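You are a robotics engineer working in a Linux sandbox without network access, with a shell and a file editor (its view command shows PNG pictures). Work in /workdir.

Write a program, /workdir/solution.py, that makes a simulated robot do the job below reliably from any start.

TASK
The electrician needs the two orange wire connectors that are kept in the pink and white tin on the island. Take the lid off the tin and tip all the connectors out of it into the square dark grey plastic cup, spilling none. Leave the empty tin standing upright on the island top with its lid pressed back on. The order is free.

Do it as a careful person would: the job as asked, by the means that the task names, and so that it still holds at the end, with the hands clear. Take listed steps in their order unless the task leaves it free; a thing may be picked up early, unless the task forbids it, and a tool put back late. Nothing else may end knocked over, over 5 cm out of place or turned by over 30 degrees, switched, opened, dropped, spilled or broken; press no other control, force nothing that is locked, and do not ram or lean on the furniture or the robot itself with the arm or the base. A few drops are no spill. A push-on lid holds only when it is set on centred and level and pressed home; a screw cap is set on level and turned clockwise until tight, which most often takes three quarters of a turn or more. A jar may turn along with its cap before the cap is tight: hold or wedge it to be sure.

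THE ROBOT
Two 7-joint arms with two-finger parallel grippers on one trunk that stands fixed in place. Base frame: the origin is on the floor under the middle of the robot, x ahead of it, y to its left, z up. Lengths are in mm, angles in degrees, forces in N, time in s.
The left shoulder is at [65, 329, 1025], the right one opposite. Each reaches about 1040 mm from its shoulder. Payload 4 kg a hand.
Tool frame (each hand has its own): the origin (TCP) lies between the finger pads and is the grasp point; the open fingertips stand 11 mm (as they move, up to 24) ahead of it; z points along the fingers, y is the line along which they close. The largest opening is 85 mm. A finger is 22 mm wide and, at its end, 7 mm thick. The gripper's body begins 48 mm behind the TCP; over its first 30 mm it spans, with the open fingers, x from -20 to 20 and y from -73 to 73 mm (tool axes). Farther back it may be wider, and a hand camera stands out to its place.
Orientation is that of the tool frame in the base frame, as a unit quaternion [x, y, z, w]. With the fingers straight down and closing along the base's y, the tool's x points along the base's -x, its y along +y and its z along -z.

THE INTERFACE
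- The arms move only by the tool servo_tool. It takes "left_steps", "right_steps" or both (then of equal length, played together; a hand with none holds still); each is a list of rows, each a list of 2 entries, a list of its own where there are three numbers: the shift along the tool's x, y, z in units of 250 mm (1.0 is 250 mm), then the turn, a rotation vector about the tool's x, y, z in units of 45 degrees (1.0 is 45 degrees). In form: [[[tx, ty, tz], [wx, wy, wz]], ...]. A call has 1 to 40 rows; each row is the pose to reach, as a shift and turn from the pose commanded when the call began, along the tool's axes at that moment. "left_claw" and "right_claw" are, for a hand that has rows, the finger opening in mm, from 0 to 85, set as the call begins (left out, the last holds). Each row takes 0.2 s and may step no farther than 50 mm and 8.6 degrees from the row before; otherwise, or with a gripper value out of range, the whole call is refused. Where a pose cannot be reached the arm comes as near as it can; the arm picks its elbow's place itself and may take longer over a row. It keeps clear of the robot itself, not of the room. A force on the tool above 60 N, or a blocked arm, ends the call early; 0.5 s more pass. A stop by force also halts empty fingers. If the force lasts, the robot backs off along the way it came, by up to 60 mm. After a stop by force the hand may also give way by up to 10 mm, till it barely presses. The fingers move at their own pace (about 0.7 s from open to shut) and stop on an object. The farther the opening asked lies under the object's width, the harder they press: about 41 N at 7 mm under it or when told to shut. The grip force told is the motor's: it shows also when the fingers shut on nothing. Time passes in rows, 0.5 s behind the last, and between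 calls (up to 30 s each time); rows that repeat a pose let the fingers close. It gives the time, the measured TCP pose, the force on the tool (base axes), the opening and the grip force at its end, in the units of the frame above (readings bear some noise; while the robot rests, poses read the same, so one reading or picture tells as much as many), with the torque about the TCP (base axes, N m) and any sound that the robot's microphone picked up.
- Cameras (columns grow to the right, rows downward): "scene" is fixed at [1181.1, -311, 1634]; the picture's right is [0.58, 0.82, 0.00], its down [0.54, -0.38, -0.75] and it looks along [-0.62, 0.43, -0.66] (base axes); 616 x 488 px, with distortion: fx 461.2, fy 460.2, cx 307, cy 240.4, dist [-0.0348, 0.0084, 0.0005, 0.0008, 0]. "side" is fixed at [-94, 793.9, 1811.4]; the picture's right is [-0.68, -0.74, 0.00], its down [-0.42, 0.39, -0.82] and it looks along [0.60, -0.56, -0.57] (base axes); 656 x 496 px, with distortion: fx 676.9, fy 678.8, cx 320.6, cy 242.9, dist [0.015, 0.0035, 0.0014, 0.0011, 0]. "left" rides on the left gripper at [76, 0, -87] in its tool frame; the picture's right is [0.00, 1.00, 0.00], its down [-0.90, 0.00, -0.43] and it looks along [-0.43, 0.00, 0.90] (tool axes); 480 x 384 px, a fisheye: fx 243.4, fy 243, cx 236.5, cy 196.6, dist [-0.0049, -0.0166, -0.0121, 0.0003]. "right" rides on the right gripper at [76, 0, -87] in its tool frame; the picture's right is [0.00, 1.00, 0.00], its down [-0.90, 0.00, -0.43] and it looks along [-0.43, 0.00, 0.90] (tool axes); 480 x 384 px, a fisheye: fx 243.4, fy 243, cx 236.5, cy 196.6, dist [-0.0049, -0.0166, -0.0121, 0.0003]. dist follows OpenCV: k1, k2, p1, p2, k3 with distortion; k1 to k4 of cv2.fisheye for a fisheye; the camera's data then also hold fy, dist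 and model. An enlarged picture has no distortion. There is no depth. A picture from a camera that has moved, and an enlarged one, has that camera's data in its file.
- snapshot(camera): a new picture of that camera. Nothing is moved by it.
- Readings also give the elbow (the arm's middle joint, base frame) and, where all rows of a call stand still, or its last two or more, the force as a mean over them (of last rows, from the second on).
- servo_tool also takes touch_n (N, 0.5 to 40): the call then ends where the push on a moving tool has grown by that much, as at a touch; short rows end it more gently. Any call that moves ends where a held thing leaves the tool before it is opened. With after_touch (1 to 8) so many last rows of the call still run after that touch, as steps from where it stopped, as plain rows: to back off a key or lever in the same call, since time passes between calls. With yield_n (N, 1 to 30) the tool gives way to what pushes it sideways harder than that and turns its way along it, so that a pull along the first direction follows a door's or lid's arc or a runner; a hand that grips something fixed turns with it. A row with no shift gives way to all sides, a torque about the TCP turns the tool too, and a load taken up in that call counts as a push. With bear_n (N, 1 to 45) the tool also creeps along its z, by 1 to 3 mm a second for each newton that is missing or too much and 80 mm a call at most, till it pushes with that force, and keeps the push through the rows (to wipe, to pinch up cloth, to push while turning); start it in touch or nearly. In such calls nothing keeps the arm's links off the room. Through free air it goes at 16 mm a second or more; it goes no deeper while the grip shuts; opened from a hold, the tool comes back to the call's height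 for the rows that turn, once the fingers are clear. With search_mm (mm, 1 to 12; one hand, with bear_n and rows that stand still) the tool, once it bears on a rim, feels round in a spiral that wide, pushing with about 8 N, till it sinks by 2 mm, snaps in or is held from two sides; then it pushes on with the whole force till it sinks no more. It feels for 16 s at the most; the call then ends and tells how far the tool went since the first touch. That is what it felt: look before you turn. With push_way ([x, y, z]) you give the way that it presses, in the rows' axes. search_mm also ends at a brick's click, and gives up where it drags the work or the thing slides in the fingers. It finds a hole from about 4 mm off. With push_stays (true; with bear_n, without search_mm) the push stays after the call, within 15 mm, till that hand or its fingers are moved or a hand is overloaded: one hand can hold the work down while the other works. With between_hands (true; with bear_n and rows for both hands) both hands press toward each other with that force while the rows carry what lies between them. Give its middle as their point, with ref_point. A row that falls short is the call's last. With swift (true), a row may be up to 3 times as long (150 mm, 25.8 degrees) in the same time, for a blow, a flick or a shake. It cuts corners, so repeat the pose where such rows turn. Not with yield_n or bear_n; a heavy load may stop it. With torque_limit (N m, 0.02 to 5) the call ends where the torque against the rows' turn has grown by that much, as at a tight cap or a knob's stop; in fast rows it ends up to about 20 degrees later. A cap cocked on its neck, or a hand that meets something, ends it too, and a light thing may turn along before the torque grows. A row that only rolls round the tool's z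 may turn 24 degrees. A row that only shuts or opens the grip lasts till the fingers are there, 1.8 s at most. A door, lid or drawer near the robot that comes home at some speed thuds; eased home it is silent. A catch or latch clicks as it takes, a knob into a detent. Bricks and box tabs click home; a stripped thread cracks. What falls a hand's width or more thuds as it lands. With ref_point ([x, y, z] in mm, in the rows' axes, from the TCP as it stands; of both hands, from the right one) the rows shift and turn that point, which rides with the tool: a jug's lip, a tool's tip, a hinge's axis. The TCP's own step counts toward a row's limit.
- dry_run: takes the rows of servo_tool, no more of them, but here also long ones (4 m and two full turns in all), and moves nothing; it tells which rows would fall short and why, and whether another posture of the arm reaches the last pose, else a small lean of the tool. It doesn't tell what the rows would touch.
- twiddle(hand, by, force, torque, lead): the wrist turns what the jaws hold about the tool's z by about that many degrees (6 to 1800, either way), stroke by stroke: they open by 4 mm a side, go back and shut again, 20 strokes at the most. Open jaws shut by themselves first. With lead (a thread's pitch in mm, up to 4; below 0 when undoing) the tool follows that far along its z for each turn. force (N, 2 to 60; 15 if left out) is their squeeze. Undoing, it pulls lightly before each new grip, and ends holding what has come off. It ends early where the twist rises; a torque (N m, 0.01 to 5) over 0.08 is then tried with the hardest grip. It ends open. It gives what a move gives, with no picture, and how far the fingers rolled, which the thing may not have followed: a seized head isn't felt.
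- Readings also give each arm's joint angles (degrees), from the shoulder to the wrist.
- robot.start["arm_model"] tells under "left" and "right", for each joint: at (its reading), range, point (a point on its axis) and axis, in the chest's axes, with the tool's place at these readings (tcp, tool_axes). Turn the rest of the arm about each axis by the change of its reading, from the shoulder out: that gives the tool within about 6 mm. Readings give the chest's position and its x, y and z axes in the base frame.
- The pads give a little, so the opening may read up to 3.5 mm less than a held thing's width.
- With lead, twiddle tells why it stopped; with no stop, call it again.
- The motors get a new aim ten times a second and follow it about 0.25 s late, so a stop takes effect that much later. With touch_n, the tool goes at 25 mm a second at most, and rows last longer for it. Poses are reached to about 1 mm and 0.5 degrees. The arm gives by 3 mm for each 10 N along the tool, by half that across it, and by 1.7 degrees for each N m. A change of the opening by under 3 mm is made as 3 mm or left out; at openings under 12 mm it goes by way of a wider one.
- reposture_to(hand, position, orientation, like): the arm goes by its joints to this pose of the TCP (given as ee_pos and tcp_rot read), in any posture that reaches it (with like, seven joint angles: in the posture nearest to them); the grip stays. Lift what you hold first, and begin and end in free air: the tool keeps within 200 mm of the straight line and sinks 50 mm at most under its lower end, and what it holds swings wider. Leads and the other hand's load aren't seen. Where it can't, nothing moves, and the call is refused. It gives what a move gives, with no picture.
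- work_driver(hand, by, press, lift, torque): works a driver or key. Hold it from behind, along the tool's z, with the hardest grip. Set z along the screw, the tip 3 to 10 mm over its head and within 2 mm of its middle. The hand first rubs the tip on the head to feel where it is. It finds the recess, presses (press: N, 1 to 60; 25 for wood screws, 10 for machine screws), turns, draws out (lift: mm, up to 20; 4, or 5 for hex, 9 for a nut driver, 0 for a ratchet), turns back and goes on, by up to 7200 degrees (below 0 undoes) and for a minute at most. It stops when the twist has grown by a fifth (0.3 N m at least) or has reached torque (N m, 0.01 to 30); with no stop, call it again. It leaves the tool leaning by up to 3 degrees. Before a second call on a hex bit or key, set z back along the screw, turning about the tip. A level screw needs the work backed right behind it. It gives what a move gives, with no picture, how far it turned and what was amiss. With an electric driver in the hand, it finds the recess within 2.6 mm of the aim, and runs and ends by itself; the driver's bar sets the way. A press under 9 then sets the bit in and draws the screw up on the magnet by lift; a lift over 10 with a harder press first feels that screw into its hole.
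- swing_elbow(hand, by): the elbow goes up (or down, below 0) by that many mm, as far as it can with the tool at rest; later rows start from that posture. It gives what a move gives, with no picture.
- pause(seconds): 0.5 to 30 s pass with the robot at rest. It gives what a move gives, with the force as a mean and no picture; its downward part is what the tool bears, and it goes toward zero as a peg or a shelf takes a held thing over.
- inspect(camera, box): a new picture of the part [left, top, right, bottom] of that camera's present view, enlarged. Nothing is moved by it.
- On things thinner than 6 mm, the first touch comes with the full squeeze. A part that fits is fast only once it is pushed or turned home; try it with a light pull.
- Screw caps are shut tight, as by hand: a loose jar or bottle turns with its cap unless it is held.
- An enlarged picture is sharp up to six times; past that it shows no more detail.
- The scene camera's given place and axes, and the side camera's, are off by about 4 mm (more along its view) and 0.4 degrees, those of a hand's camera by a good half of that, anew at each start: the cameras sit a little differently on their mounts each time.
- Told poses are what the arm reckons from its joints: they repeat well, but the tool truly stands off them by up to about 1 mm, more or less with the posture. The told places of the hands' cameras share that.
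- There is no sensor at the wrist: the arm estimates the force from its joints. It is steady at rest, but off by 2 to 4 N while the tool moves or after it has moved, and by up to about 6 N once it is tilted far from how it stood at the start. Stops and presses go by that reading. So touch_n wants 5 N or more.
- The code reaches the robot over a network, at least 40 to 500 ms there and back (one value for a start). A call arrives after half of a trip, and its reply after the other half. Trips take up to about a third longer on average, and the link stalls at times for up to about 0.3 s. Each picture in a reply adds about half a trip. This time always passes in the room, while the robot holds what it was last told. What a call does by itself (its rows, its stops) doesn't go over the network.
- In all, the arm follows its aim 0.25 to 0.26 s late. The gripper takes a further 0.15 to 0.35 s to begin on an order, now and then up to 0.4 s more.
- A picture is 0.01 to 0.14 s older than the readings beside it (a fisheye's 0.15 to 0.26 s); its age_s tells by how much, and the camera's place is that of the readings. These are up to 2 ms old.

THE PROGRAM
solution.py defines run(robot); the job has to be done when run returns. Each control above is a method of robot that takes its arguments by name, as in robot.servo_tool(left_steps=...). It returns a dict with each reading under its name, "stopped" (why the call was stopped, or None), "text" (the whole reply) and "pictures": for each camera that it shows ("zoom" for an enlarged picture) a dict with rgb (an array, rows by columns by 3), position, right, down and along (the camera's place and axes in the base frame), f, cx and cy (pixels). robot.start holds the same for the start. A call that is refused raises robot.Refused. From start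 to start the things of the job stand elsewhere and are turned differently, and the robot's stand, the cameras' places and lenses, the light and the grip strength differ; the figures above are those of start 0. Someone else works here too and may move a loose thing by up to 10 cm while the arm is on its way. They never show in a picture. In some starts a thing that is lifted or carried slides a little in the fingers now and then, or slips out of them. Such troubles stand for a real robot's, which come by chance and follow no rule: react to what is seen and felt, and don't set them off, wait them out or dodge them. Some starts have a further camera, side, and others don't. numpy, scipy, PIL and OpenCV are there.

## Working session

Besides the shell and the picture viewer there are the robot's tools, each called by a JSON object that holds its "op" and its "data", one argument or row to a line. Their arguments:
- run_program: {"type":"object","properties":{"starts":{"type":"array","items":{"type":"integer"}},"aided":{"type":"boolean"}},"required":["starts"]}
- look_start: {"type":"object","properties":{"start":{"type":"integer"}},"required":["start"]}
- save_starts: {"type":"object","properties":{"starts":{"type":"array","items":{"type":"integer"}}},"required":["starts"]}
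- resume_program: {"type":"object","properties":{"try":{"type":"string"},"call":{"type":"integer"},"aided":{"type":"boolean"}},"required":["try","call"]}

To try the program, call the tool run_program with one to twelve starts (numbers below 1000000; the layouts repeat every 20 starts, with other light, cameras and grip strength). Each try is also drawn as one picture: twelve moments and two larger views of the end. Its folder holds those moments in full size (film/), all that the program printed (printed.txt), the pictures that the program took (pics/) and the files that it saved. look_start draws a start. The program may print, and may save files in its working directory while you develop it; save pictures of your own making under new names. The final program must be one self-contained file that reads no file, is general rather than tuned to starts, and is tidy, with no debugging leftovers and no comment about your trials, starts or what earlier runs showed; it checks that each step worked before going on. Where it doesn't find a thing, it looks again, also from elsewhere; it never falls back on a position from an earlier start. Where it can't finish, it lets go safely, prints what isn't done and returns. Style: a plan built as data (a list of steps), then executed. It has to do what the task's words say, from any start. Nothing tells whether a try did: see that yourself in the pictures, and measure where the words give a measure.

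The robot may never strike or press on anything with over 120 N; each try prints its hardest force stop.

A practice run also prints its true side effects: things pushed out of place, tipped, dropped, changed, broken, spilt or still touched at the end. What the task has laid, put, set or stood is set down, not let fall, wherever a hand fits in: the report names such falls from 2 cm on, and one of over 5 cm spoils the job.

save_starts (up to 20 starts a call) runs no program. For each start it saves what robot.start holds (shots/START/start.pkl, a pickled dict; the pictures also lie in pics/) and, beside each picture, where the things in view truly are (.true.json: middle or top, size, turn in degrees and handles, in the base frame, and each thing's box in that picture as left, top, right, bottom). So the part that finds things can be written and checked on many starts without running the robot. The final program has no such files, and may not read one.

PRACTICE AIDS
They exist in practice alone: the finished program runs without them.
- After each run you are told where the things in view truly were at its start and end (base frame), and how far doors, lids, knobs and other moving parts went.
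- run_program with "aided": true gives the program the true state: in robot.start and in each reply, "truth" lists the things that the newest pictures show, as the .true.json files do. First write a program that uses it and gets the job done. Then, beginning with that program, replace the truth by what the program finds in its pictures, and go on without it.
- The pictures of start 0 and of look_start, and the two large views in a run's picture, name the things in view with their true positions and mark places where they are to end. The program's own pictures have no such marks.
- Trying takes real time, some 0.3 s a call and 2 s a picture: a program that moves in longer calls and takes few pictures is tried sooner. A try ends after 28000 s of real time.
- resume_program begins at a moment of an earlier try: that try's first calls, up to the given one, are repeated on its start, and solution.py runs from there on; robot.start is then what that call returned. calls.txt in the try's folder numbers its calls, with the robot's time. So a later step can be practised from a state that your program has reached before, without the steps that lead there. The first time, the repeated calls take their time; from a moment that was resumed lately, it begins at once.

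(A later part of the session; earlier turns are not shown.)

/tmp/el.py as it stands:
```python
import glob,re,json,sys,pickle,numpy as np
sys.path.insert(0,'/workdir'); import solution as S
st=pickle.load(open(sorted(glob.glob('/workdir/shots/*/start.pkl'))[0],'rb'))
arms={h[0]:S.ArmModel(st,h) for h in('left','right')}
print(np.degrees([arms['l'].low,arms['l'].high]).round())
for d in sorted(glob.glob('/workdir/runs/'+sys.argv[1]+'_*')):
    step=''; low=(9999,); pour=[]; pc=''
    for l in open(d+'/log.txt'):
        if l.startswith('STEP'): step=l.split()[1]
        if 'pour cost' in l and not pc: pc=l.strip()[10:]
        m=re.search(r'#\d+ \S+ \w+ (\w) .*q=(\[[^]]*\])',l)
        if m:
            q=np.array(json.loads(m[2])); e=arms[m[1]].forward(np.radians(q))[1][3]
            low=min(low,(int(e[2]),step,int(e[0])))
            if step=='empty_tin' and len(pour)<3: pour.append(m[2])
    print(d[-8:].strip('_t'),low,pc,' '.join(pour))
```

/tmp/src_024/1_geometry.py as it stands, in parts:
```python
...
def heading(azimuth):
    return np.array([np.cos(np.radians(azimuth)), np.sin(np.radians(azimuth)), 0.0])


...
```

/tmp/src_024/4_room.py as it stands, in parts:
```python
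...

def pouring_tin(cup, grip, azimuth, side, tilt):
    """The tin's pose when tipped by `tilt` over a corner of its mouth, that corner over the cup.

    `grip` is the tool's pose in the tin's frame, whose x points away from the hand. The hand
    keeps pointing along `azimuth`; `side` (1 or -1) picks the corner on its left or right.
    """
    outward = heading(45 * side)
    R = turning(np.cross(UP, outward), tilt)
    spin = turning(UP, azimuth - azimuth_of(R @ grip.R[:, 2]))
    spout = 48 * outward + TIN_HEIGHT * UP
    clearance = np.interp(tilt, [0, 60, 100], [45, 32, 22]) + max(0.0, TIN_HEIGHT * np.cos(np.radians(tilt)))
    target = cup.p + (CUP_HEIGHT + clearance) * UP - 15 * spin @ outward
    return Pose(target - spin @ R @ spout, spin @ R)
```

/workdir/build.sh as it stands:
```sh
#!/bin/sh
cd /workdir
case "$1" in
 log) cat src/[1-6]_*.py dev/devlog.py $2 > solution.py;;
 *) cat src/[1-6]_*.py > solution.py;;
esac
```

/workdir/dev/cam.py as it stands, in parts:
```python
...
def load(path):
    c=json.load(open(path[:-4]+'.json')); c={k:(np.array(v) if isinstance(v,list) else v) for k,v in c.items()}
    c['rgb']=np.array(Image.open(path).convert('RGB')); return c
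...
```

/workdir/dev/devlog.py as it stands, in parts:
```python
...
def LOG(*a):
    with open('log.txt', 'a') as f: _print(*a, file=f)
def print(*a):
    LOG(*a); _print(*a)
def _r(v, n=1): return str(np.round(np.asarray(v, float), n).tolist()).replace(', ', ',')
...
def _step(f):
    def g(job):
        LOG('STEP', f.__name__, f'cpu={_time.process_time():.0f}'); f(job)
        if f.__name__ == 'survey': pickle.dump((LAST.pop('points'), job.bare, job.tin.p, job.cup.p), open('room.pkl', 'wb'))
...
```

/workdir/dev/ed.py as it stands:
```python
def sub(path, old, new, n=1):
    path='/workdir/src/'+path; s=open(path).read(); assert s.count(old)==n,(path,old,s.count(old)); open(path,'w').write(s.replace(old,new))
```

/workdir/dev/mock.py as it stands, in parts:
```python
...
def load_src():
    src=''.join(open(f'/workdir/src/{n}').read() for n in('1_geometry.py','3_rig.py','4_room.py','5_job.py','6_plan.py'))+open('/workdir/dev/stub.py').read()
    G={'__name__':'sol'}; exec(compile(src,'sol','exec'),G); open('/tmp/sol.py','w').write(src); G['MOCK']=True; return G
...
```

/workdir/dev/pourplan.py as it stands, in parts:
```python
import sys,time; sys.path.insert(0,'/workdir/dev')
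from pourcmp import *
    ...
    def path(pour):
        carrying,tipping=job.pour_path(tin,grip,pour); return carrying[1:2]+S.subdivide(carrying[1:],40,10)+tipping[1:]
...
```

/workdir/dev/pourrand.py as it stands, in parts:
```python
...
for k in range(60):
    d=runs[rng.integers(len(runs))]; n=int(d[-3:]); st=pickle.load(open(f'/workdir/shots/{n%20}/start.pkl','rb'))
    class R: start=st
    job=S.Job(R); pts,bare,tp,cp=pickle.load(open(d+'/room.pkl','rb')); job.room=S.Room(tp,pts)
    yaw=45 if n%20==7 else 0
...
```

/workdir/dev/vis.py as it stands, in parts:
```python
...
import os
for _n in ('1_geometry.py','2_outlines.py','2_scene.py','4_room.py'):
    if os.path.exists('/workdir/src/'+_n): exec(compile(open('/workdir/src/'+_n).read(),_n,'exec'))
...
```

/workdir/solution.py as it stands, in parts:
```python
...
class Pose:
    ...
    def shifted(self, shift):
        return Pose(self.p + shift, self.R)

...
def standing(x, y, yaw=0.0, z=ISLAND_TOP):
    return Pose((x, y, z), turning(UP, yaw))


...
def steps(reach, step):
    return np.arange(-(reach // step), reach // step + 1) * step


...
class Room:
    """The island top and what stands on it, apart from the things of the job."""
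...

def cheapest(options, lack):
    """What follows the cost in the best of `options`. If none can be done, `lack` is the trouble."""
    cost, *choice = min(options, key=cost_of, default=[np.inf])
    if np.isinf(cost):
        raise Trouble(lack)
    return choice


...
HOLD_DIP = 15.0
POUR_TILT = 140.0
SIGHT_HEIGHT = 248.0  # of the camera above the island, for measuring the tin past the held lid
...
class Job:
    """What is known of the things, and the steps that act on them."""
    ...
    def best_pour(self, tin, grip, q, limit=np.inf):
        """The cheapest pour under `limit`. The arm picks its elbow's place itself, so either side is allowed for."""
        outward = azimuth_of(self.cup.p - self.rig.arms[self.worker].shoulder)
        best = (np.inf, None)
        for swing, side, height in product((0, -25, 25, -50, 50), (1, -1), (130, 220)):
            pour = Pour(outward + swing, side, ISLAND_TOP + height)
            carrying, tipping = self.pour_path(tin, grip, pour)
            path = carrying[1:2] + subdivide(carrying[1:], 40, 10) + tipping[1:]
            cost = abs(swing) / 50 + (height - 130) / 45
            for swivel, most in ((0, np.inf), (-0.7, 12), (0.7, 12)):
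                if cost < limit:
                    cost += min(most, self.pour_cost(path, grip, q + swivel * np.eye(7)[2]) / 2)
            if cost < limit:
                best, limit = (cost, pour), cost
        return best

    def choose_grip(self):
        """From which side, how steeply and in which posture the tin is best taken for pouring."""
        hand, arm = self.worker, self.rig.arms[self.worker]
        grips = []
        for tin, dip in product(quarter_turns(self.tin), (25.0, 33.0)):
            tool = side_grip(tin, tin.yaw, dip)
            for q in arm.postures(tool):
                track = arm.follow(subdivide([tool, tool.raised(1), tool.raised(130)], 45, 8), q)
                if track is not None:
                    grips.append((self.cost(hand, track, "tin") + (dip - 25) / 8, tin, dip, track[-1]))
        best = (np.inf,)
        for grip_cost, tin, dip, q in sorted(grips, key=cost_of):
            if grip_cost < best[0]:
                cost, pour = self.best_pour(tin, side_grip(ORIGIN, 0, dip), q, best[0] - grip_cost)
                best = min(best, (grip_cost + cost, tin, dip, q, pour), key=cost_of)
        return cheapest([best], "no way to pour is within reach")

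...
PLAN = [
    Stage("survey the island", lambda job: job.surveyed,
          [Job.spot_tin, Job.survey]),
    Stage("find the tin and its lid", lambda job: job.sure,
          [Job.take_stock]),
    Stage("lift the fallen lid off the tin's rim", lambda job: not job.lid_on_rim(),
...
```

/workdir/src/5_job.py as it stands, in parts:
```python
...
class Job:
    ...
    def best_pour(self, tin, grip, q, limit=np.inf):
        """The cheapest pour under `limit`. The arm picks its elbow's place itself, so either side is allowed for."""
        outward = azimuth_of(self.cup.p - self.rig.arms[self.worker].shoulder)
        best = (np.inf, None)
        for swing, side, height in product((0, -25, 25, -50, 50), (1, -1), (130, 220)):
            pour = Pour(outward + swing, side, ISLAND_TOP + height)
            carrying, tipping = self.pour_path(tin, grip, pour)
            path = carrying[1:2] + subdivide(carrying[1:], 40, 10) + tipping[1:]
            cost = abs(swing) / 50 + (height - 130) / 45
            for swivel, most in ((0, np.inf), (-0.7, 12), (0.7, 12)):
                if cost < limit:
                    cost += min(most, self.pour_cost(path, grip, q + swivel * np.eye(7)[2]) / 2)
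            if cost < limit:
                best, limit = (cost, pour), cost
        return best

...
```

```bash
cd /workdir && cat > dev/pourfar.py <<'EOF'
import sys,time,glob,pickle,re,json,numpy as np
src=open('/workdir/solution.py').read()
V={'now':[], 'swing':[('(0, -25, 25, -50, 50)','(0, -25, 25, -50, 50, -75, 75)')], 'dip':[('(25.0, 33.0)','(25.0, 33.0, 17.0)')],
   'tilt':[('POUR_TILT = 140.0','POUR_TILT = 125.0')]}
for name in sys.argv[1:]:
    s=src
    for part in name.split('+'):
        for a,b in V[part]: assert a in s; s=s.replace(a,b)
    G={'__name__':'x'}; exec(s,G); S=type('S',(),{k:staticmethod(v) if callable(v) else v for k,v in G.items() if not k.startswith('__')})
    print(name)
    for n,cups in ((223,[(x,y) for y in(200,295,380) for x in(920,945,970,1000)]),(232,[(x,y) for y in(40,121) for x in(900,925,950,980)])):
        d=f'/workdir/runs/029_start{n}'; st=pickle.load(open(f'/workdir/shots/{n%20}/start.pkl','rb')); row=[]
        class R: start=st
        job=S.Job(R); pts,bare,tp,cp=pickle.load(open(d+'/room.pkl','rb')); job.room=S.Room(tp,pts); job.worker='left'; job.tin=S.standing(*tp[:2])
        for c in cups:
            job.cup=S.standing(*c); C=[]; ch=G['cheapest']; G['cheapest']=lambda o,l:(C.append(o[0][0]),ch(o,l))[1]
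            try: t,dip,q,p=job.choose_grip(); row.append(f"{c[0]},{c[1]}:{C[0]:.0f}(d{dip:.0f}a{p.azimuth:.0f}s{p.side})")
            except G['Trouble']: row.append(f'{c[0]},{c[1]}:-')
            G['cheapest']=ch
        print('  ',' '.join(row),flush=True)
EOF
(python dev/pourfar.py now swing > /tmp/a1 & python dev/pourfar.py dip swing+dip > /tmp/a2; wait; cat /tmp/a1 /tmp/a2)
```

```text
now
   920,200:23(d25a16s-1) 945,200:- 970,200:- 1000,200:- 920,295:19(d33a23s-1) 945,295:40(d25a23s-1) 970,295:- 1000,295:- 920,380:23(d25a-22s1) 945,380:32(d25a-22s1) 970,380:- 1000,380:-
   900,40:- 925,40:- 950,40:- 980,40:- 900,121:4(d25a11s-1) 925,121:- 950,121:- 980,121:-
swing
   920,200:23(d25a16s-1) 945,200:- 970,200:- 1000,200:- 920,295:19(d33a23s-1) 945,295:40(d25a23s-1) 970,295:- 1000,295:- 920,380:23(d25a-22s1) 945,380:32(d25a-22s1) 970,380:- 1000,380:-
   900,40:- 925,40:- 950,40:- 980,40:- 900,121:4(d25a11s-1) 925,121:- 950,121:- 980,121:-
dip
   920,200:20(d17a-9s-1) 945,200:27(d17a17s-1) 970,200:- 1000,200:- 920,295:19(d33a23s-1) 945,295:38(d17a23s-1) 970,295:- 1000,295:- 920,380:23(d25a-22s1) 945,380:32(d25a-22s1) 970,380:- 1000,380:-
   900,40:5(d17a-44s1) 925,40:- 950,40:- 980,40:- 900,121:2(d17a-14s-1) 925,121:6(d17a-39s1) 950,121:- 980,121:-
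swing+dip
   920,200:20(d17a-9s-1) 945,200:27(d17a17s-1) 970,200:- 1000,200:- 920,295:19(d33a23s-1) 945,295:38(d17a23s-1) 970,295:- 1000,295:- 920,380:23(d25a-22s1) 945,380:32(d25a-22s1) 970,380:- 1000,380:-
   900,40:5(d17a-44s1) 925,40:- 950,40:- 980,40:- 900,121:2(d17a-14s-1) 925,121:6(d17a-39s1) 950,121:- 980,121:-
```

```bash
cd /workdir && cp -r src /tmp/src_029 && cat > /tmp/e4.py <<'EOF'
import sys; sys.path.insert(0,'/workdir/dev')
from ed import sub
sub('4_room.py','''def pouring_tin(cup, grip, azimuth, side, tilt):
    """The tin's pose when tipped by `tilt` over a corner of its mouth, that corner over the cup.

    `grip` is the tool's pose in the tin's frame, whose x points away from the hand. The hand
    keeps pointing along `azimuth`; `side` (1 or -1) picks the corner on its left or right.
    """
    outward = heading(45 * side)
''','''def pouring_tin(cup, grip, azimuth, side, tilt):
    """The tin's pose when tipped by `tilt`, with the lowest part of its mouth over the cup.

    `grip` is the tool's pose in the tin's frame, whose x points away from the hand. The tin tips
    toward the azimuth `side` of that frame, while the hand keeps pointing along `azimuth`.
    """
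    outward = heading(side)
''')
sub('5_job.py',"(1, -1), (130, 220)):\n            pour","(45, -45, 70, -70), (130, 220)):\n            pour")
sub('5_job.py',"cost = abs(swing) / 50 + (height - 130) / 45","cost = abs(swing) / 50 + (abs(side) - 45) / 4 + (height - 130) / 45")
EOF
python /tmp/e4.py && ./build.sh && (python dev/pourfar.py now > /tmp/a1 & python dev/pourplan.py > /tmp/a2; wait; cat /tmp/a1; cut -c1-4,38-200 /tmp/a2)
```

```text
now
   920,200:23(d25a16s-45) 945,200:27(d33a-8s70) 970,200:30(d33a-8s70) 1000,200:31(d25a17s-70) 920,295:19(d33a23s-45) 945,295:32(d25a23s-70) 970,295:32(d25a23s-70) 1000,295:32(d25a23s-70) 920,380:23(d25a-22s45) 945,380:27(d25a-47s70) 970,380:36(d25a28s-70) 1000,380:35(d25a28s-70)
   900,40:7(d25a-19s-70) 925,40:9(d25a-19s-70) 950,40:9(d25a7s-70) 980,40:12(d25a7s-70) 900,121:4(d25a11s-45) 925,121:7(d25a-14s-70) 950,121:8(d25a-14s-70) 980,121:9(d25a12s-70)
170  1020 -> 0 33.0 -8 45 1110.0 [37,6,1,123,91,29,-112] [6.0, 3.0, 2.0, 0.0, 0.0, 0.0, 0.0] [7.0, 14.0] 2s
169 h 1020 -> 1 25.0 -46 45 1020.0 [40,12,6,125,-65,-35,42] [0.0, 0.0, 0.0, 0.0, 0.0, 0.0, 0.0] [0.0, 1.0] 0s
168  h 1020 -> -89 25.0 -40 45 1020.0 [-20,39,-3,79,-58,91,122] [1.0, 0.0, 0.0, 0.0, 0.0, 0.0, 1.0] [1.0, 6.0] 1s
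167  1020 -> -46 25.0 -40 45 1020.0 [40,23,0,107,73,71,-126] [0.0, 0.0, 0.0, 0.0, 0.0, 0.0, 0.0] [1.0, 1.0] 1s
165 1020 -> 1 33.0 -12 -45 1020.0 [20,7,16,122,-26,-6,22] [4.0, 1.0, 0.0, 0.0, 0.0, inf, inf] [0.0, 1.0] 0s
164  1020 -> -90 25.0 -39 45 1020.0 [-15,35,-3,87,-61,87,123] [0.0, 0.0, 0.0, 0.0, 0.0, 0.0, 0.0] [0.0, 4.0] 1s
162  1020 -> -89 25.0 -47 45 1020.0 [-15,36,-2,84,-61,86,122] [0.0, 0.0, 0.0, 0.0, 0.0, 0.0, 0.0] [0.0, 4.0] 1s
161 1020 -> 0 33.0 -37 45 1020.0 [41,10,21,118,-82,-16,66] [0.0, 0.0, 0.0, 0.0, 0.0, 0.0, 0.0] [1.0, 1.0] 1s
160  1020 -> 0 33.0 -2 45 1110.0 [28,5,3,125,100,21,-115] [6.0, 3.0, 1.0, 0.0, 0.0, 0.0, 0.0] [5.0, 14.0] 2s
166  1020 -> 1 25.0 -41 45 1110.0 [15,10,5,128,-25,-24,17] [1.0, 1.0, 1.0, 1.0, 1.0, 1.0, 1.0] [3.0, 3.0] 2s
163 h 1110 -> 0 33.0 23 -45 1110.0 [26,8,21,122,-35,-7,29] [inf, inf, 2.0, 3.0, 3.0, 1.0, 1.0] [101.0, 16.0] 2s
139  h 1020 -> -90 25.0 -3 45 1020.0 [-18,40,-1,76,121,-94,-59] [0.0, 0.0, 0.0, 0.0, 0.0, 4.0, 12.0] [5.0, 17.0] 1s
137 h 1020 -> 0 25.0 12 45 1020.0 [30,12,8,124,-47,-27,32] [0.0, 0.0, 1.0, 4.0, 10.0, 10.0, 0.0] [4.0, 0.0] 1s
135  h 1020 -> -90 25.0 10 -45 1020.0 [-13,39,0,79,118,-89,-60] [1.0, 1.0, 1.0, 1.0, 1.0, 1.0, 2.0] [2.0, 10.0] 2s
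134 h 1020 -> 1 25.0 -10 -45 1020.0 [43,18,6,116,-72,-35,48] [0.0, 0.0, 0.0, 0.0, 0.0, 0.0, 0.0] [3.0, 4.0] 0s
133 h 1020 -> -1 25.0 -4 -45 1020.0 [26,18,9,117,-38,-22,27] [1.0, 1.0, 1.0, 1.0, 1.0, 8.0, 8.0] [4.0, 0.0] 1s
131 110 -> -1 33.0 -9 45 1110.0 [37,16,3,110,86,27,-106] [9.0, 8.0, 3.0, 1.0, 0.0, 0.0, 0.0] [11.0, 2.0] 2s
116 1020 -> 1 25.0 -7 45 1020.0 [27,11,7,126,-44,-27,30] [inf, 6.0, 6.0, 7.0, 7.0, 0.0, 0.0] [6.0, 1.0] 1s
112 h 1020 -> -1 25.0 10 -45 1020.0 [36,18,-2,116,111,36,-132] [0.0, 0.0, 0.0, 0.0, 0.0, 0.0, 0.0] [1.0, 3.0] 1s
```

```bash
cd /workdir && ./build.sh log && sed -i 's|(abs(side) - 45) / 4|(70 - abs(side))|' solution.py && grep -c "(70 - abs(side))" solution.py
```

```text
1
```

{"op": "run_program", "data": {
  "starts": [235,246,247,252],
  "aided": true
}}

```text
start 235: the program ran to its end; ended at 297 s after 146 calls; force stops 0; side effects: none; picture: runs/030_start235/film.png
truly, at the start (base frame, mm): tea tin middle [588.0, 160.0, 946.0], turned 90.0 degrees; parts cup middle [899.0, 110.0, 932.0], turned -153.0 degrees; island top top [1000.0, -50.0, 890.0], turned 90.0 degrees; lid middle [588.0, 160.0, 997.0], turned 90.0 degrees; fitting list middle [575.0, -145.0, 893.0], its own corners [[662.0, 8.0, 893.0], [448.0, -22.0, 893.0], [487.0, -298.0, 893.0], [701.0, -268.0, 893.0]], 100% lying open; clipboard middle [577.0, -163.0, 896.0], turned -172.0 degrees; first clipboard clip middle [597.0, -304.0, 908.0], turned to -0.0 degrees (shut 0.0, open 30.0)
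truly, at the end (base frame, mm): tea tin middle [591.0, 159.0, 946.0], turned 90.0 degrees; parts cup middle [899.0, 110.0, 932.0], turned -153.0 degrees; wire connector middle [899.0, 126.0, 900.0], turned 125.0 degrees; wire connector middle [892.0, 68.0, 906.0], turned -166.0 degrees; island top top [1000.0, -50.0, 890.0], turned 90.0 degrees; lid middle [591.0, 159.0, 997.0], turned 90.0 degrees; glue bottle middle [688.0, 378.0, 982.0], turned 55.0 degrees; first clipboard clip middle [597.0, -304.0, 908.0], turned to -0.0 degrees (shut 0.0, open 30.0); clipboard middle [577.0, -163.0, 896.0], turned -172.0 degrees; fitting list middle [575.0, -145.0, 893.0], its own corners [[662.0, 8.0, 893.0], [448.0, -22.0, 893.0], [487.0, -298.0, 893.0], [701.0, -268.0, 893.0]], 100% lying open; tape measure middle [793.0, 389.0, 929.0], turned 80.0 degrees; island pan unit upper drawer middle [648.0, 223.0, 775.0], slid to 0.0 (shut 0.0, open 454.0)
truly, parts that move: first clipboard clip turns from 0 (shut) to 30 (open) degrees: -0 at the start, -0 to -0 on the way, -0 at the end; island pan unit upper drawer slides from 0 (shut) to 454 (open) mm: 0 at the start, 0 to 0 on the way, 0 at the end; yellow tape measure hook slides from 0 (shut) to 75 (open) mm: -0 at the start, -0 to -0 on the way, -0 at the end; island pan unit centre drawer slides from 0 (shut) to 454 (open) mm: 0 at the start, 0 to 0 on the way, 0 at the end
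Done: the connectors are in the cup and the empty tin stands shut.

start 246: the program ran to its end; ended at 284 s after 141 calls; force stops 0; side effects: none; picture: runs/030_start246/film.png
truly, at the start (base frame, mm): tea tin middle [630.0, 277.0, 946.0], turned 90.0 degrees; parts cup middle [881.0, 105.0, 932.0], turned 22.0 degrees; island top top [1000.0, -50.0, 890.0], turned 90.0 degrees; lid middle [630.0, 277.0, 997.0], turned 90.0 degrees; fitting list middle [575.0, -145.0, 893.0], its own corners [[662.0, 8.0, 893.0], [448.0, -22.0, 893.0], [487.0, -298.0, 893.0], [701.0, -268.0, 893.0]], 100% lying open; clipboard middle [577.0, -163.0, 896.0], turned -172.0 degrees
truly, at the end (base frame, mm): tea tin middle [633.0, 275.0, 946.0], turned 91.0 degrees; parts cup middle [881.0, 105.0, 932.0], turned 22.0 degrees; wire connector middle [864.0, 115.0, 900.0], turned 115.0 degrees; island top top [1000.0, -50.0, 890.0], turned 90.0 degrees; lid middle [633.0, 275.0, 997.0], turned 91.0 degrees; glue bottle middle [688.0, 378.0, 982.0], turned 55.0 degrees; first clipboard clip middle [597.0, -304.0, 908.0], turned to -0.0 degrees (shut 0.0, open 30.0); tape measure middle [793.0, 389.0, 929.0], turned 80.0 degrees; clipboard middle [577.0, -163.0, 896.0], turned -172.0 degrees; fitting list middle [575.0, -145.0, 893.0], its own corners [[662.0, 8.0, 893.0], [448.0, -22.0, 893.0], [487.0, -298.0, 893.0], [701.0, -268.0, 893.0]], 100% lying open; red tape measure hook middle [797.0, 410.0, 901.0], slid to -0.0 (shut 0.0, open 75.0); island pan unit upper drawer middle [648.0, 223.0, 775.0], slid to 0.0 (shut 0.0, open 454.0)
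truly, parts that move: first clipboard clip turns from 0 (shut) to 30 (open) degrees: -0 at the start, -0 to -0 on the way, -0 at the end; red tape measure hook slides from 0 (shut) to 75 (open) mm: -0 at the start, -0 to -0 on the way, -0 at the end; island pan unit upper drawer slides from 0 (shut) to 454 (open) mm: 0 at the start, 0 to 0 on the way, 0 at the end; island pan unit centre drawer slides from 0 (shut) to 454 (open) mm: 0 at the start, 0 to 0 on the way, 0 at the end; island linen unit upper drawer slides from 0 (shut) to 454 (open) mm: 0 at the start, 0 to 0 on the way, 0 at the end; yellow tape measure hook slides from 0 (shut) to 75 (open) mm: -0 at the start, -0 to -0 on the way, -0 at the end
Done: the connectors are in the cup and the empty tin stands shut.

start 247: the program ran to its end; ended at 255 s after 149 calls; force stops 0; side effects: none; picture: runs/030_start247/film.png
truly, at the start (base frame, mm): tea tin middle [573.0, -277.0, 946.0], turned 45.0 degrees; parts cup middle [723.0, -514.0, 932.0], turned -8.0 degrees; island top top [742.0, -743.0, 890.0], turned 45.0 degrees; fitting list middle [375.0, -509.0, 893.0], its own corners [[545.0, -463.0, 893.0], [372.0, -333.0, 893.0], [204.0, -555.0, 893.0], [377.0, -685.0, 893.0]], 100% lying open; lid middle [573.0, -277.0, 997.0], turned 45.0 degrees; clipboard middle [364.0, -523.0, 896.0], turned 143.0 degrees; first clipboard clip middle [278.0, -637.0, 908.0], turned to -0.0 degrees (shut 0.0, open 30.0)
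truly, at the end (base frame, mm): tea tin middle [574.0, -276.0, 946.0], turned 45.0 degrees; parts cup middle [723.0, -515.0, 932.0], turned -8.0 degrees; wire connector middle [696.0, -491.0, 900.0], turned 48.0 degrees; wire connector middle [734.0, -493.0, 906.0], turned -76.0 degrees; island top top [742.0, -743.0, 890.0], turned 45.0 degrees; lid middle [574.0, -276.0, 997.0], turned 46.0 degrees; glue bottle middle [824.0, -220.0, 982.0], turned 10.0 degrees; fitting list middle [375.0, -509.0, 893.0], its own corners [[545.0, -463.0, 893.0], [372.0, -333.0, 893.0], [204.0, -555.0, 893.0], [377.0, -685.0, 893.0]], 100% lying open; clipboard middle [364.0, -523.0, 896.0], turned 143.0 degrees; island pan unit upper drawer middle [686.0, -301.0, 775.0], slid to 0.0 (shut 0.0, open 454.0)
truly, parts that move: first clipboard clip turns from 0 (shut) to 30 (open) degrees: -0 at the start, -0 to -0 on the way, -0 at the end; island pan unit upper drawer slides from 0 (shut) to 454 (open) mm: 0 at the start, 0 to 0 on the way, 0 at the end; island pan unit centre drawer slides from 0 (shut) to 454 (open) mm: 0 at the start, 0 to 0 on the way, 0 at the end; yellow tape measure hook slides from 0 (shut) to 75 (open) mm: -0 at the start, -0 to -0 on the way, -0 at the end
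Done: the connectors are in the cup and the empty tin stands shut.

start 252: the program ran to its end; ended at 272 s after 143 calls; force stops 0; side effects: none; picture: runs/030_start252/film.png
truly, at the start (base frame, mm): tea tin middle [630.0, 109.0, 946.0], turned 90.0 degrees; parts cup middle [884.0, 121.0, 932.0], turned -118.0 degrees; island top top [1000.0, -50.0, 890.0], turned 90.0 degrees; lid middle [630.0, 109.0, 997.0], turned 90.0 degrees; fitting list middle [575.0, -145.0, 893.0], its own corners [[662.0, 8.0, 893.0], [448.0, -22.0, 893.0], [487.0, -298.0, 893.0], [701.0, -268.0, 893.0]], 100% lying open; clipboard middle [577.0, -163.0, 896.0], turned -172.0 degrees
truly, at the end (base frame, mm): tea tin middle [635.0, 108.0, 946.0], turned 90.0 degrees; parts cup middle [884.0, 121.0, 932.0], turned -118.0 degrees; wire connector middle [891.0, 83.0, 900.0], turned -151.0 degrees; island top top [1000.0, -50.0, 890.0], turned 90.0 degrees; lid middle [635.0, 107.0, 998.0], turned 90.0 degrees; first clipboard clip middle [597.0, -304.0, 908.0], turned to -0.0 degrees (shut 0.0, open 30.0); glue bottle middle [688.0, 377.0, 982.0], turned 55.0 degrees; clipboard middle [577.0, -163.0, 896.0], turned -172.0 degrees; fitting list middle [575.0, -145.0, 893.0], its own corners [[662.0, 8.0, 893.0], [448.0, -22.0, 893.0], [487.0, -298.0, 893.0], [701.0, -268.0, 893.0]], 100% lying open; tape measure middle [793.0, 389.0, 929.0], turned 80.0 degrees; island pan unit upper drawer middle [648.0, 222.0, 775.0], slid to 0.0 (shut 0.0, open 454.0)
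truly, parts that move: first clipboard clip turns from 0 (shut) to 30 (open) degrees: -0 at the start, -0 to -0 on the way, -0 at the end; red tape measure hook slides from 0 (shut) to 75 (open) mm: -0 at the start, -0 to -0 on the way, -0 at the end; island pan unit upper drawer slides from 0 (shut) to 454 (open) mm: 0 at the start, 0 to 0 on the way, 0 at the end; yellow tape measure hook slides from 0 (shut) to 75 (open) mm: -0 at the start, -0 to -0 on the way, -0 at the end; island cutlery unit upper drawer slides from 0 (shut) to 454 (open) mm: 0 at the start, 0 to 0 on the way, 0 at the end; island pan unit centre drawer slides from 0 (shut) to 454 (open) mm: 0 at the start, 0 to 0 on the way, 0 at the end
Done: the connectors are in the cup and the empty tin stands shut.
```

```bash
cd /workdir && python dev/summ.py 030 | cut -c1-200; for d in runs/030_*; do echo -n "${d: -3} "; grep NEAR $d/log.txt | sort | uniq | tr -s ' ' | tr '\n' ';'; echo; awk '/STEP empty_tin/{f=1} /STEP stand_tin/{f=0} f' $d/log.txt | grep -E "locate|in_hand" | cut -c1-110 | tail -3; done; python /tmp/el.py 030 | sed 's/was.*)//'; sed -n 1,12p dev/show.py
```

```text
030_start235 | q sh95 cu62 op98 li100 | pad -0.5 | cost ste-1.3 lay2.0 pou0.5/0.6 tak0.4 | rep0 | none0 | or 0.0,0.0436 | slides 
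      pull_:pop empty:thud set_lid@1002.3 press:snap
030_start246 | q sh97 cu62 op98 li97 | pad -0.33 | cost ste-0.0 lay5.0 pou8.8/3.1 tak6.1 | rep0 | none0 | or 0.0,0.0574 | slides 
      pull_:pop empty:thud set_lid@1001.0 press:snap
030_start247 | q sh93 cu55 op88 li100 | pad 0.27 | cost ste-1.1 lay2.8 pou0.0/0.1 tak1.0 | rep0 | none0 | or 0.0,0.0456 | slides 
      pull_:pop empty:thud,thud set_lid@1002.2 press:snap
030_start252 | q sh97 cu60 op95 li98 | pad -0.7 | cost ste0.8 lay1.6 pou0.1/0.1 tak0.2 | rep0 | none0 | or 0.0,0.049 | slides 
      pull_:pop empty:thud set_lid@1002.0 press:snap
235  NEAR parts cup 19 in empty_tin;
   rec14 in_hand open tin: change=[0.2,-0.6,-1.0] [-0.0,-0.3,0.0] tool_in_thing=[-7.2,-0.4,63.0]
   rec15 locate cup: [900.3,110.8,882.4] y-62.8 q=0.62 moved=[1.0,-0.5] err=[1.3,0.8] 0.2
   rec16 in_hand open tin: change=[0.5,-0.3,0.2] [-0.1,-0.0,0.1] tool_in_thing=[-7.7,-0.1,62.8]
246  NEAR parts cup 20 in empty_tin; NEAR parts cup 21 in empty_tin;
   rec14 in_hand open tin: change=[2.6,-0.1,-2.6] [0.0,-0.8,0.0] tool_in_thing=[-12.4,-0.4,56.0]
   rec15 locate cup: [885.2,104.5,883.7] y-68.3 q=0.62 moved=[5.0,-1.4] err=[4.2,-0.5] -0.3
   rec16 in_hand open tin: change=[0.3,0.0,0.2] [0.0,-0.2,-0.0] tool_in_thing=[-12.5,-0.4,55.9]
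247 
   rec14 in_hand open tin: change=[-0.2,-2.0,0.9] [0.1,-0.2,0.1] tool_in_thing=[-7.8,1.2,53.1]
   rec15 locate cup: [722.5,-516.8,891.3] y-8.0 q=0.55 moved=[-3.7,-3.0] err=[-0.5,-2.8] -0.0
   rec16 in_hand open tin: change=[0.2,0.0,-0.4] [-0.1,-0.1,0.0] tool_in_thing=[-8.0,1.1,53.5]
252  NEAR clipboard 10 in steady_tin; NEAR clipboard 12 in release_tin; NEAR parts cup 20 in empty_tin;
   rec14 in_hand open tin: change=[0.3,-0.5,0.5] [0.1,-0.2,-0.0] tool_in_thing=[-7.6,0.9,54.4]
   rec15 locate cup: [883.4,120.7,890.0] y-118.6 q=0.60 moved=[-1.9,-0.6] err=[-0.6,-0.3] -0.6
   rec16 in_hand open tin: change=[1.0,0.2,-1.3] [-0.0,-0.3,-0.0] tool_in_thing=[-8.3,0.7,55.7]
[[-175. -126. -175.    2. -175. -117. -175.]
 [ 175.  126.  175.  145.  175.  117.  175.]]
start235 (1205, 'empty_tin', 364) 0.5/0.6 face 0 dip 24 az -15 side -70 h 1020.0  [68,13,39,128,-56,-29,31] [-3,50,-25,57,33,16,53] [38,64,48,84,-4,-54,103]
start246 (1202, 'release_tin', 393) 8.8/3.1 face 0 dip 32 az -16 side -70 h 1110.0  [105,5,103,113,-5,11,-1] [7,48,1,55,-26,21,101] [5,59,-15,85,7,-65,150]
start247 (1279, 'steady_tin', 312) 0.0/0.1 face 45 dip 25 az -15 side -70 h 1020.0  [-51,20,-32,117,101,-49,-53] [8,26,17,99,-36,-6,-42] [-36,48,-32,118,1,-79,-119]
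start252 (1240, 'release_tin', 405) 0.1/0.1 face -1 dip 24 az -14 side -70 h 1020.0  [51,19,18,117,-65,-30,41] [-4,47,-21,61,21,12,63] [31,57,32,86,0,-56,115]
from vis import *
ims=[];lab=[]
for a in sys.argv[1:]:
    run,n=a.split(':'); r=pickle.load(open(glob.glob(f'/workdir/runs/{run}/rec{int(n):02d}_*')[0],'rb'))
    pic=fixed(r['pic'],r['offset']); S=SH[r['shape']]
    if r['found']:
        P=Pose(*r['found']); P=Pose(*r['tool'])@P if r['kind']=='inhand' else P
        ims.append(draw(pic,S,P,2,False))
    else: ims.append(pic['rgb'])
    lab.append(a+' '+r['shape'])
montage(ims,'/workdir/dev/m1.png',min(3,len(ims)),520,lab)
```

```bash
cd /workdir && cat > dev/moved.py <<'EOF'

# dev only: falsify remembered places, as if someone had moved the things
_rng = np.random.default_rng(5); _done = set()
def _before(stage, k, attr, dist, also_home=False):
    f = PLAN[stage].steps[k]
    def g(job):
        if (stage, k, attr) not in _done:
            _done.add((stage, k, attr)); d = dist * heading(_rng.uniform(0, 360) + job.cup.p[0] * 7)
            setattr(job, attr, getattr(job, attr).shifted(d)); LOG('BIAS', attr, _r(d))
        f(job)
    PLAN[stage].steps[k] = g
_before(4, 0, 'tin', 90); _before(5, 0, 'cup', 95); _before(5, 1, 'cup', 45); _before(6, 0, 'lid', 90); _before(6, 1, 'tin', 85); _before(7, 0, 'tin', 70)
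EOF
./build.sh log dev/moved.py && python -c "
import solution as S; print([s.goal for s in S.PLAN])"
```

```text
['survey the island', 'find the tin and its lid', "lift the fallen lid off the tin's rim", 'bring the open tin back to its place', 'take the lid off', 'tip the connectors into the cup', 'set the lid on the empty tin', 'press the lid home']
```

{"op": "run_program", "data": {
  "starts": [241,244,258],
  "aided": true
}}

```text
start 241: the program ran to its end; ended at 574 s after 301 calls; force stops 0; side effects: none; picture: runs/031_start241/film.png
truly, at the start (base frame, mm): tea tin middle [630.0, 202.0, 946.0], turned 90.0 degrees; parts cup middle [814.0, 169.0, 932.0], turned 46.0 degrees; island top top [1000.0, -50.0, 890.0], turned 90.0 degrees; lid middle [630.0, 202.0, 997.0], turned 90.0 degrees; fitting list middle [575.0, -145.0, 893.0], its own corners [[662.0, 8.0, 893.0], [448.0, -22.0, 893.0], [487.0, -298.0, 893.0], [701.0, -268.0, 893.0]], 100% lying open; clipboard middle [577.0, -163.0, 896.0], turned -172.0 degrees
truly, at the end (base frame, mm): tea tin middle [637.0, 201.0, 946.0], turned 91.0 degrees; parts cup middle [814.0, 169.0, 932.0], turned 46.0 degrees; wire connector middle [844.0, 171.0, 900.0], turned 36.0 degrees; wire connector middle [829.0, 169.0, 900.0], turned 1.0 degrees; island top top [1000.0, -50.0, 890.0], turned 90.0 degrees; lid middle [637.0, 201.0, 997.0], turned 90.0 degrees; glue bottle middle [688.0, 377.0, 982.0], turned 55.0 degrees; first clipboard clip middle [597.0, -304.0, 908.0], turned to -0.0 degrees (shut 0.0, open 30.0); tape measure middle [793.0, 389.0, 929.0], turned 80.0 degrees; clipboard middle [577.0, -163.0, 896.0], turned -172.0 degrees; fitting list middle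 [575.0, -145.0, 893.0], its own corners [[662.0, 8.0, 893.0], [448.0, -22.0, 893.0], [487.0, -298.0, 893.0], [701.0, -268.0, 893.0]], 100% lying open; red tape measure hook middle [797.0, 410.0, 901.0], slid to -0.0 (shut 0.0, open 75.0); island pan unit upper drawer middle [648.0, 222.0, 775.0], slid to 0.0 (shut 0.0, open 454.0)
truly, parts that move: first clipboard clip turns from 0 (shut) to 30 (open) degrees: -0 at the start, -0 to -0 on the way, -0 at the end; red tape measure hook slides from 0 (shut) to 75 (open) mm: -0 at the start, -0 to -0 on the way, -0 at the end; island pan unit upper drawer slides from 0 (shut) to 454 (open) mm: 0 at the start, 0 to 0 on the way, 0 at the end; yellow tape measure hook slides from 0 (shut) to 75 (open) mm: -0 at the start, -0 to -0 on the way, -0 at the end; island pan unit centre drawer slides from 0 (shut) to 454 (open) mm: 0 at the start, 0 to 0 on the way, 0 at the end; island linen unit upper drawer slides from 0 (shut) to 454 (open) mm: 0 at the start, 0 to 0 on the way, 0 at the end
Could not take the lid off: the shut tin is not where it was
Could not tip the connectors into the cup: the cup is not where it was
Could not tip the connectors into the cup: stopped in row 9 (left hand): the held thing left the tool; the commanded pose is now the measured one
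Could not set the lid on the empty tin: the lid is not where it was
Could not set the lid on the empty tin: the left hand fell short by 39 mm and 0 degrees
Could not press the lid home: the shut tin is not where it was
Done: the connectors are in the cup and the empty tin stands shut.

start 244: the program ran to its end; ended at 485 s after 253 calls; force stops 0; side effects: none; picture: runs/031_start244/film.png
truly, at the start (base frame, mm): tea tin middle [554.0, 160.0, 946.0], turned 90.0 degrees; parts cup middle [816.0, 142.0, 932.0], turned 107.0 degrees; island top top [1000.0, -50.0, 890.0], turned 90.0 degrees; lid middle [554.0, 160.0, 997.0], turned 90.0 degrees; fitting list middle [575.0, -145.0, 893.0], its own corners [[662.0, 8.0, 893.0], [448.0, -22.0, 893.0], [487.0, -298.0, 893.0], [701.0, -268.0, 893.0]], 100% lying open; clipboard middle [577.0, -163.0, 896.0], turned -172.0 degrees; first clipboard clip middle [597.0, -304.0, 908.0], turned to -0.0 degrees (shut 0.0, open 30.0)
truly, at the end (base frame, mm): tea tin middle [557.0, 158.0, 946.0], turned 90.0 degrees; parts cup middle [816.0, 142.0, 932.0], turned 107.0 degrees; wire connector middle [811.0, 143.0, 900.0], turned 122.0 degrees; wire connector middle [836.0, 125.0, 900.0], turned -166.0 degrees; island top top [1000.0, -50.0, 890.0], turned 90.0 degrees; lid middle [557.0, 158.0, 997.0], turned 90.0 degrees; glue bottle middle [688.0, 378.0, 982.0], turned 55.0 degrees; first clipboard clip middle [597.0, -304.0, 908.0], turned to -0.0 degrees (shut 0.0, open 30.0); clipboard middle [577.0, -163.0, 896.0], turned -172.0 degrees; fitting list middle [575.0, -145.0, 893.0], its own corners [[662.0, 8.0, 893.0], [448.0, -22.0, 893.0], [487.0, -298.0, 893.0], [701.0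, -268.0, 893.0]], 100% lying open; tape measure middle [793.0, 389.0, 929.0], turned 80.0 degrees; island pan unit upper drawer middle [648.0, 223.0, 775.0], slid to 0.0 (shut 0.0, open 454.0)
truly, parts that move: first clipboard clip turns from 0 (shut) to 30 (open) degrees: -0 at the start, -0 to -0 on the way, -0 at the end; red tape measure hook slides from 0 (shut) to 75 (open) mm: -0 at the start, -0 to -0 on the way, -0 at the end; island pan unit upper drawer slides from 0 (shut) to 454 (open) mm: 0 at the start, 0 to 0 on the way, 0 at the end; island pan unit centre drawer slides from 0 (shut) to 454 (open) mm: 0 at the start, 0 to 0 on the way, 0 at the end; island linen unit upper drawer slides from 0 (shut) to 454 (open) mm: 0 at the start, 0 to 0 on the way, 0 at the end; yellow tape measure hook slides from 0 (shut) to 75 (open) mm: -0 at the start, -0 to -0 on the way, -0 at the end
Could not take the lid off: the shut tin is not where it was
Could not tip the connectors into the cup: the cup is not where it was
Could not set the lid on the empty tin: the lid is not where it was
Could not set the lid on the empty tin: the open tin is not where it was
Could not press the lid home: the shut tin is not where it was
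Done: the connectors are in the cup and the empty tin stands shut.

start 258: the program ran to its end; ended at 487 s after 249 calls; force stops 0; side effects: none; picture: runs/031_start258/film.png
truly, at the start (base frame, mm): tea tin middle [580.0, 160.0, 946.0], turned 90.0 degrees; parts cup middle [864.0, 71.0, 932.0], turned 112.0 degrees; island top top [1000.0, -50.0, 890.0], turned 90.0 degrees; lid middle [580.0, 160.0, 997.0], turned 90.0 degrees; fitting list middle [575.0, -145.0, 893.0], its own corners [[662.0, 8.0, 893.0], [448.0, -22.0, 893.0], [487.0, -298.0, 893.0], [701.0, -268.0, 893.0]], 100% lying open; clipboard middle [577.0, -163.0, 896.0], turned -172.0 degrees
truly, at the end (base frame, mm): tea tin middle [584.0, 158.0, 946.0], turned 90.0 degrees; parts cup middle [864.0, 72.0, 932.0], turned 112.0 degrees; wire connector middle [857.0, 51.0, 900.0], turned 81.0 degrees; wire connector middle [892.0, 52.0, 900.0], turned -169.0 degrees; island top top [1000.0, -50.0, 890.0], turned 90.0 degrees; lid middle [584.0, 158.0, 997.0], turned 89.0 degrees; glue bottle middle [688.0, 378.0, 982.0], turned 55.0 degrees; first clipboard clip middle [597.0, -304.0, 908.0], turned to -0.0 degrees (shut 0.0, open 30.0); clipboard middle [577.0, -163.0, 896.0], turned -172.0 degrees; fitting list middle [575.0, -145.0, 893.0], its own corners [[662.0, 8.0, 893.0], [448.0, -22.0, 893.0], [487.0, -298.0, 893.0], [701.0, -268.0, 893.0]], 100% lying open; tape measure middle [793.0, 389.0, 929.0], turned 80.0 degrees; island pan unit upper drawer middle [648.0, 223.0, 775.0], slid to 0.0 (shut 0.0, open 454.0)
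truly, parts that move: first clipboard clip turns from 0 (shut) to 30 (open) degrees: -0 at the start, -0 to -0 on the way, -0 at the end; island pan unit upper drawer slides from 0 (shut) to 454 (open) mm: 0 at the start, 0 to 0 on the way, 0 at the end; yellow tape measure hook slides from 0 (shut) to 75 (open) mm: -0 at the start, -0 to -0 on the way, -0 at the end; island pan unit centre drawer slides from 0 (shut) to 454 (open) mm: 0 at the start, 0 to 0 on the way, 0 at the end; island linen unit upper drawer slides from 0 (shut) to 454 (open) mm: 0 at the start, 0 to 0 on the way, 0 at the end; red tape measure hook slides from 0 (shut) to 75 (open) mm: -0 at the start, -0 to -0 on the way, -0 at the end
Could not take the lid off: the shut tin is not where it was
Could not tip the connectors into the cup: the cup is not where it was
Could not set the lid on the empty tin: the lid is not where it was
Could not set the lid on the empty tin: the open tin is not where it was
Could not press the lid home: the shut tin is not where it was
Done: the connectors are in the cup and the empty tin stands shut.
```

```bash
cd /workdir && for s in 241 244 258; do echo == $s; grep -B7 -E "fell short by 39|open tin is not where" runs/031_start$s/log.txt | sed -e 's/ F=[^ ]* M=[^ ]*//' -e 's/|.*//' | cut -c1-160; grep NEAR runs/031_start$s/log.txt | sort | uniq | tr -s ' ' | tr '\n' ';'; echo; done; grep -A9 "fell short by 39" runs/031_start241/log.txt | sed -e 's/ F=[^ ]* M=[^ ]*//' -e 's/|.*//' | cut -c1-160
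```

```text
== 241
   rec52 in_hand lid: change=[0.3,-0.5,2.5] [0.0,-0.3,0.1] tool_in_thing=[-0.4,0.5,10.1]
  #236 463.4 ser l  p=[552.2,435.5,1049.1] w=81.6 q=[-2,27,19,71,-9,83,-71]   
   rec53 in_hand lid: change=[0.2,-0.1,-2.6] [0.0,-0.2,0.0] tool_in_thing=[-0.6,0.6,12.7]
  #238 467.5 ser l  p=[636.4,127.4,1050.2] w=81.6 q=[24,45,16,38,-11,97,-105]   
BIAS tin [62.8,-57.3,0.0]
STEP set_lid_on cpu=34
  #239 469.2 ser l  p=[671.3,96.9,1051.0] w=81.6 q=[21,62,15,2,-15,116,-111]   
Could not set the lid on the empty tin: the left hand fell short by 39 mm and 0 degrees
 NEAR clipboard 21 in grip_lid; NEAR clipboard 21 in take_lid; NEAR parts cup 22 in empty_tin;
== 244
   rec43 in_hand lid: change=[0.0,0.2,-3.9] [0.0,-0.1,-0.1] tool_in_thing=[-1.1,-0.9,12.5]
  #188 372.6 ser l  p=[556.3,84.7,1049.4] w=81.7 q=[32,35,12,58,-7,88,-113]   
BIAS tin [66.0,-53.6,0.0]
STEP set_lid_on cpu=28
  #189 374.4 ser l  p=[619.9,32.7,1050.6] w=81.7 q=[30,51,12,26,-9,104,-116]   
   rec44 in_hand lid: change=[-0.5,0.1,-0.0] [-0.0,-0.0,-0.1] tool_in_thing=[-0.6,-1.0,12.5]
   rec45 locate open tin: NONE
Could not set the lid on the empty tin: the open tin is not where it was
 NEAR parts cup 22 in empty_tin;
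== 258
   rec43 in_hand lid: change=[0.0,0.1,-4.3] [0.1,0.1,-0.0] tool_in_thing=[-0.3,-0.2,13.2]
  #183 370.9 ser l  p=[582.1,83.2,1050.9] w=81.6 q=[33,39,19,50,-12,92,-108]   
BIAS tin [41.7,-74.1,0.0]
STEP set_lid_on cpu=28
  #184 372.9 ser l  p=[622.4,8.7,1051.8] w=81.6 q=[32,57,18,14,-16,110,-116]   
   rec44 in_hand lid: change=[0.5,0.1,-0.3] [0.0,-0.2,0.0] tool_in_thing=[-0.7,-0.3,13.5]
   rec45 locate open tin: NONE
Could not set the lid on the empty tin: the open tin is not where it was
 NEAR parts cup 22 in empty_tin;
Could not set the lid on the empty tin: the left hand fell short by 39 mm and 0 degrees
STEP put_back cpu=34
   lay_lid_down cost 28.7 of 19 cpu=35
  #240 473.0 ser l  p=[552.1,76.6,934.8] w=81.6 q=[35,38,14,73,-10,70,-111]   
  #241 476.2 ser l {'touch_n': 6.0} p=[551.5,77.2,907.9] w=81.6 q=[35,40,14,76,-10,66,-110] stopped in row 12 (left hand): the force on the tool changed by as m
  #242 478.4 ser l {'left_claw': 85.0} p=[551.5,77.1,907.9] w=85.2 q=[35,40,14,76,-10,66,-110]   
  #243 480.2 ser l  p=[552.7,76.7,937.8] w=85.2 q=[35,38,15,73,-10,70,-111]   
  #244 481.9 ser l  p=[551.3,76.1,1051.3] w=85.2 q=[35,35,16,57,-9,89,-112]   
STEP lower_in_place cpu=35
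STEP clear_worker cpu=35
```

```bash
cd /workdir && ./build.sh && python - <<'EOF'
import ast,re
s=open('/workdir/solution.py').read(); t=ast.parse(s)
print('long lines',[i+1 for i,l in enumerate(s.split('\n')) if len(l)>120], 'lines',s.count('\n'))
names=[n.name for n in ast.walk(t) if isinstance(n,(ast.FunctionDef,ast.ClassDef))]
names+=[x.id for n in t.body if isinstance(n,ast.Assign) for g in n.targets for x in ast.walk(g) if isinstance(x,ast.Name)]
names+=[a.asname or a.name for n in t.body if isinstance(n,(ast.Import,ast.ImportFrom)) for a in n.names]
print('unused',[n for n in set(names) if len(re.findall(r'\b'+n+r'\b',s))<2])
for f in ast.walk(t):
    if isinstance(f,ast.FunctionDef):
        st={x.id for x in ast.walk(f) if isinstance(x,ast.Name) and isinstance(x.ctx,ast.Store)}|{a.arg for a in f.args.args}
        ld={x.id for x in ast.walk(f) if isinstance(x,ast.Name) and isinstance(x.ctx,ast.Load)}
        if st-ld-{'_','self'}: print(f.name,st-ld-{'_','self'})
print(re.findall(r'open\(|pickle|truth|LOG|start \d|trial',s))
EOF
sed -n '/def find/,/def check_place/p;/def take_stock/,/def fetch_tin/p;/def grip_lid/,/def pull_lid/p' solution.py
```

```text
long lines [] lines 1462
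unused ['run', '__matmul__']
[]
    def find(self, shapes, guess):
        """A sighting from straight above of one of `shapes`, sought at `guess` and then round it."""
        rings = [(distance, azimuth) for distance, step in ((0, 360), (150, 72), (310, 40))
                 for azimuth in range(0, 360, step)]
        for place in [guess.shifted(distance * heading(azimuth)) for distance, azimuth in rings]:
            for _ in range(3):
                sighting = self.look_down(place.p + LOOK_HEIGHT * UP, 90) and self.eyes.locate(shapes, place, 140)
                if not sighting:
                    break
                if flat_distance(upright(sighting).p, place.p) < 30:
                    return sighting
                place = upright(sighting)
        raise Trouble(f"no {' or '.join(shape.name for shape in shapes)} was found")

    def check_place(self, shape, expected, tolerance, least=None):
    def take_stock(self):
        """See where the tin stands or lies, and whether the lid is on it or where else."""
        sighting = self.find([SHUT_TIN, OPEN_TIN, FALLEN_TIN], self.tin)
        self.fallen = fallen_pose(self.eyes.picture(), sighting.pose) if sighting.shape is FALLEN_TIN else None
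        if self.fallen and not self.poured:
            self.doubts.add("the tin fell over before it was emptied, so a connector may be spilt")
        if sighting.shape is SHUT_TIN and not self.covered and self.rig.last_heard("pop", "snap") == "pop":
            self.lid = sighting.pose @ Pose(LID_SEAT * UP)  # it has fallen onto the tin
        else:
            self.tin, self.covered = upright(sighting), sighting.shape is SHUT_TIN
            self.lid = None if self.covered else upright(self.find([LID], self.lid or self.tin))
        self.sure = True

    # ------------------------------------------------------------------ after a slip

    def lid_on_rim(self):
        return self.lid is not None and self.lid.p[2] > ISLAND_TOP + TIN_HEIGHT / 2

    def lift_fallen_lid(self):
        """Take the lid off the tin's rim, leaning the hand as the lid leans."""
        rig, hand, options = self.rig, self.worker, []
        for lid in quarter_turns(self.lid):
            grip = lid_grip(lid, lid.yaw)
            level = Pose(grip.p + 55 * UP, hand_axes(lid.yaw, 90))
            cost, q = self.best_posture(hand, grip, [level], ["tin", "lid"])
            options.append((cost + 20 * abs(lid.R[2, 1]), lid, level, q))
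        lid, level, q = cheapest(options, "the lid is out of reach")
        self.travel(hand, level, q)
        self.grip_lid(lid, lid.yaw)
        self.carried = LID
        rig.move(hand, [rig.pose(hand).raised(30), level], step=8, turn=4)
        self.check_grip()

    def tin_in_place(self):
        if self.covered:
            return True
        return not self.fallen and flat_distance(self.tin.p, self.home.p) <= 15 and (self.settled or not self.poured)

    def fetch_tin(self):
    def grip_lid(self, lid, azimuth):
        """Lower the worker's fingers round the lid, which leaves them little room, and grip it."""
        rig, hand = self.rig, self.worker
        lid = lid.spun(90 * round((azimuth - lid.yaw) / 90))
        aim = lid_grip(lid, lid.yaw)
        for _ in range(6):
            rig.move(hand, [aim.drawn_back(26)], step=15)
            unloaded = rig.moment(hand)
            if not rig.feel(hand, aim, force=8) or rig.pose(hand).p[2] < aim.p[2] + 4:
                break
            rig.stay(hand, 3, bear_n=14)
            across = aim.R[:, 1]  # the moment tells which finger stands on the lid
            aim = aim.shifted(1.5 * across * np.sign((rig.moment(hand) - unloaded) @ np.cross(across, UP)))
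        else:
            raise Trouble("the fingers did not go down round the lid")
        rig.jaws(hand, LID_WIDTH - 10)
        if not rig.holds(hand, LID_WIDTH):
            raise Trouble("the fingers did not close on the lid")
        self.grip = rig.pose(hand).inverse @ lid

    def pull_lid(self):
```

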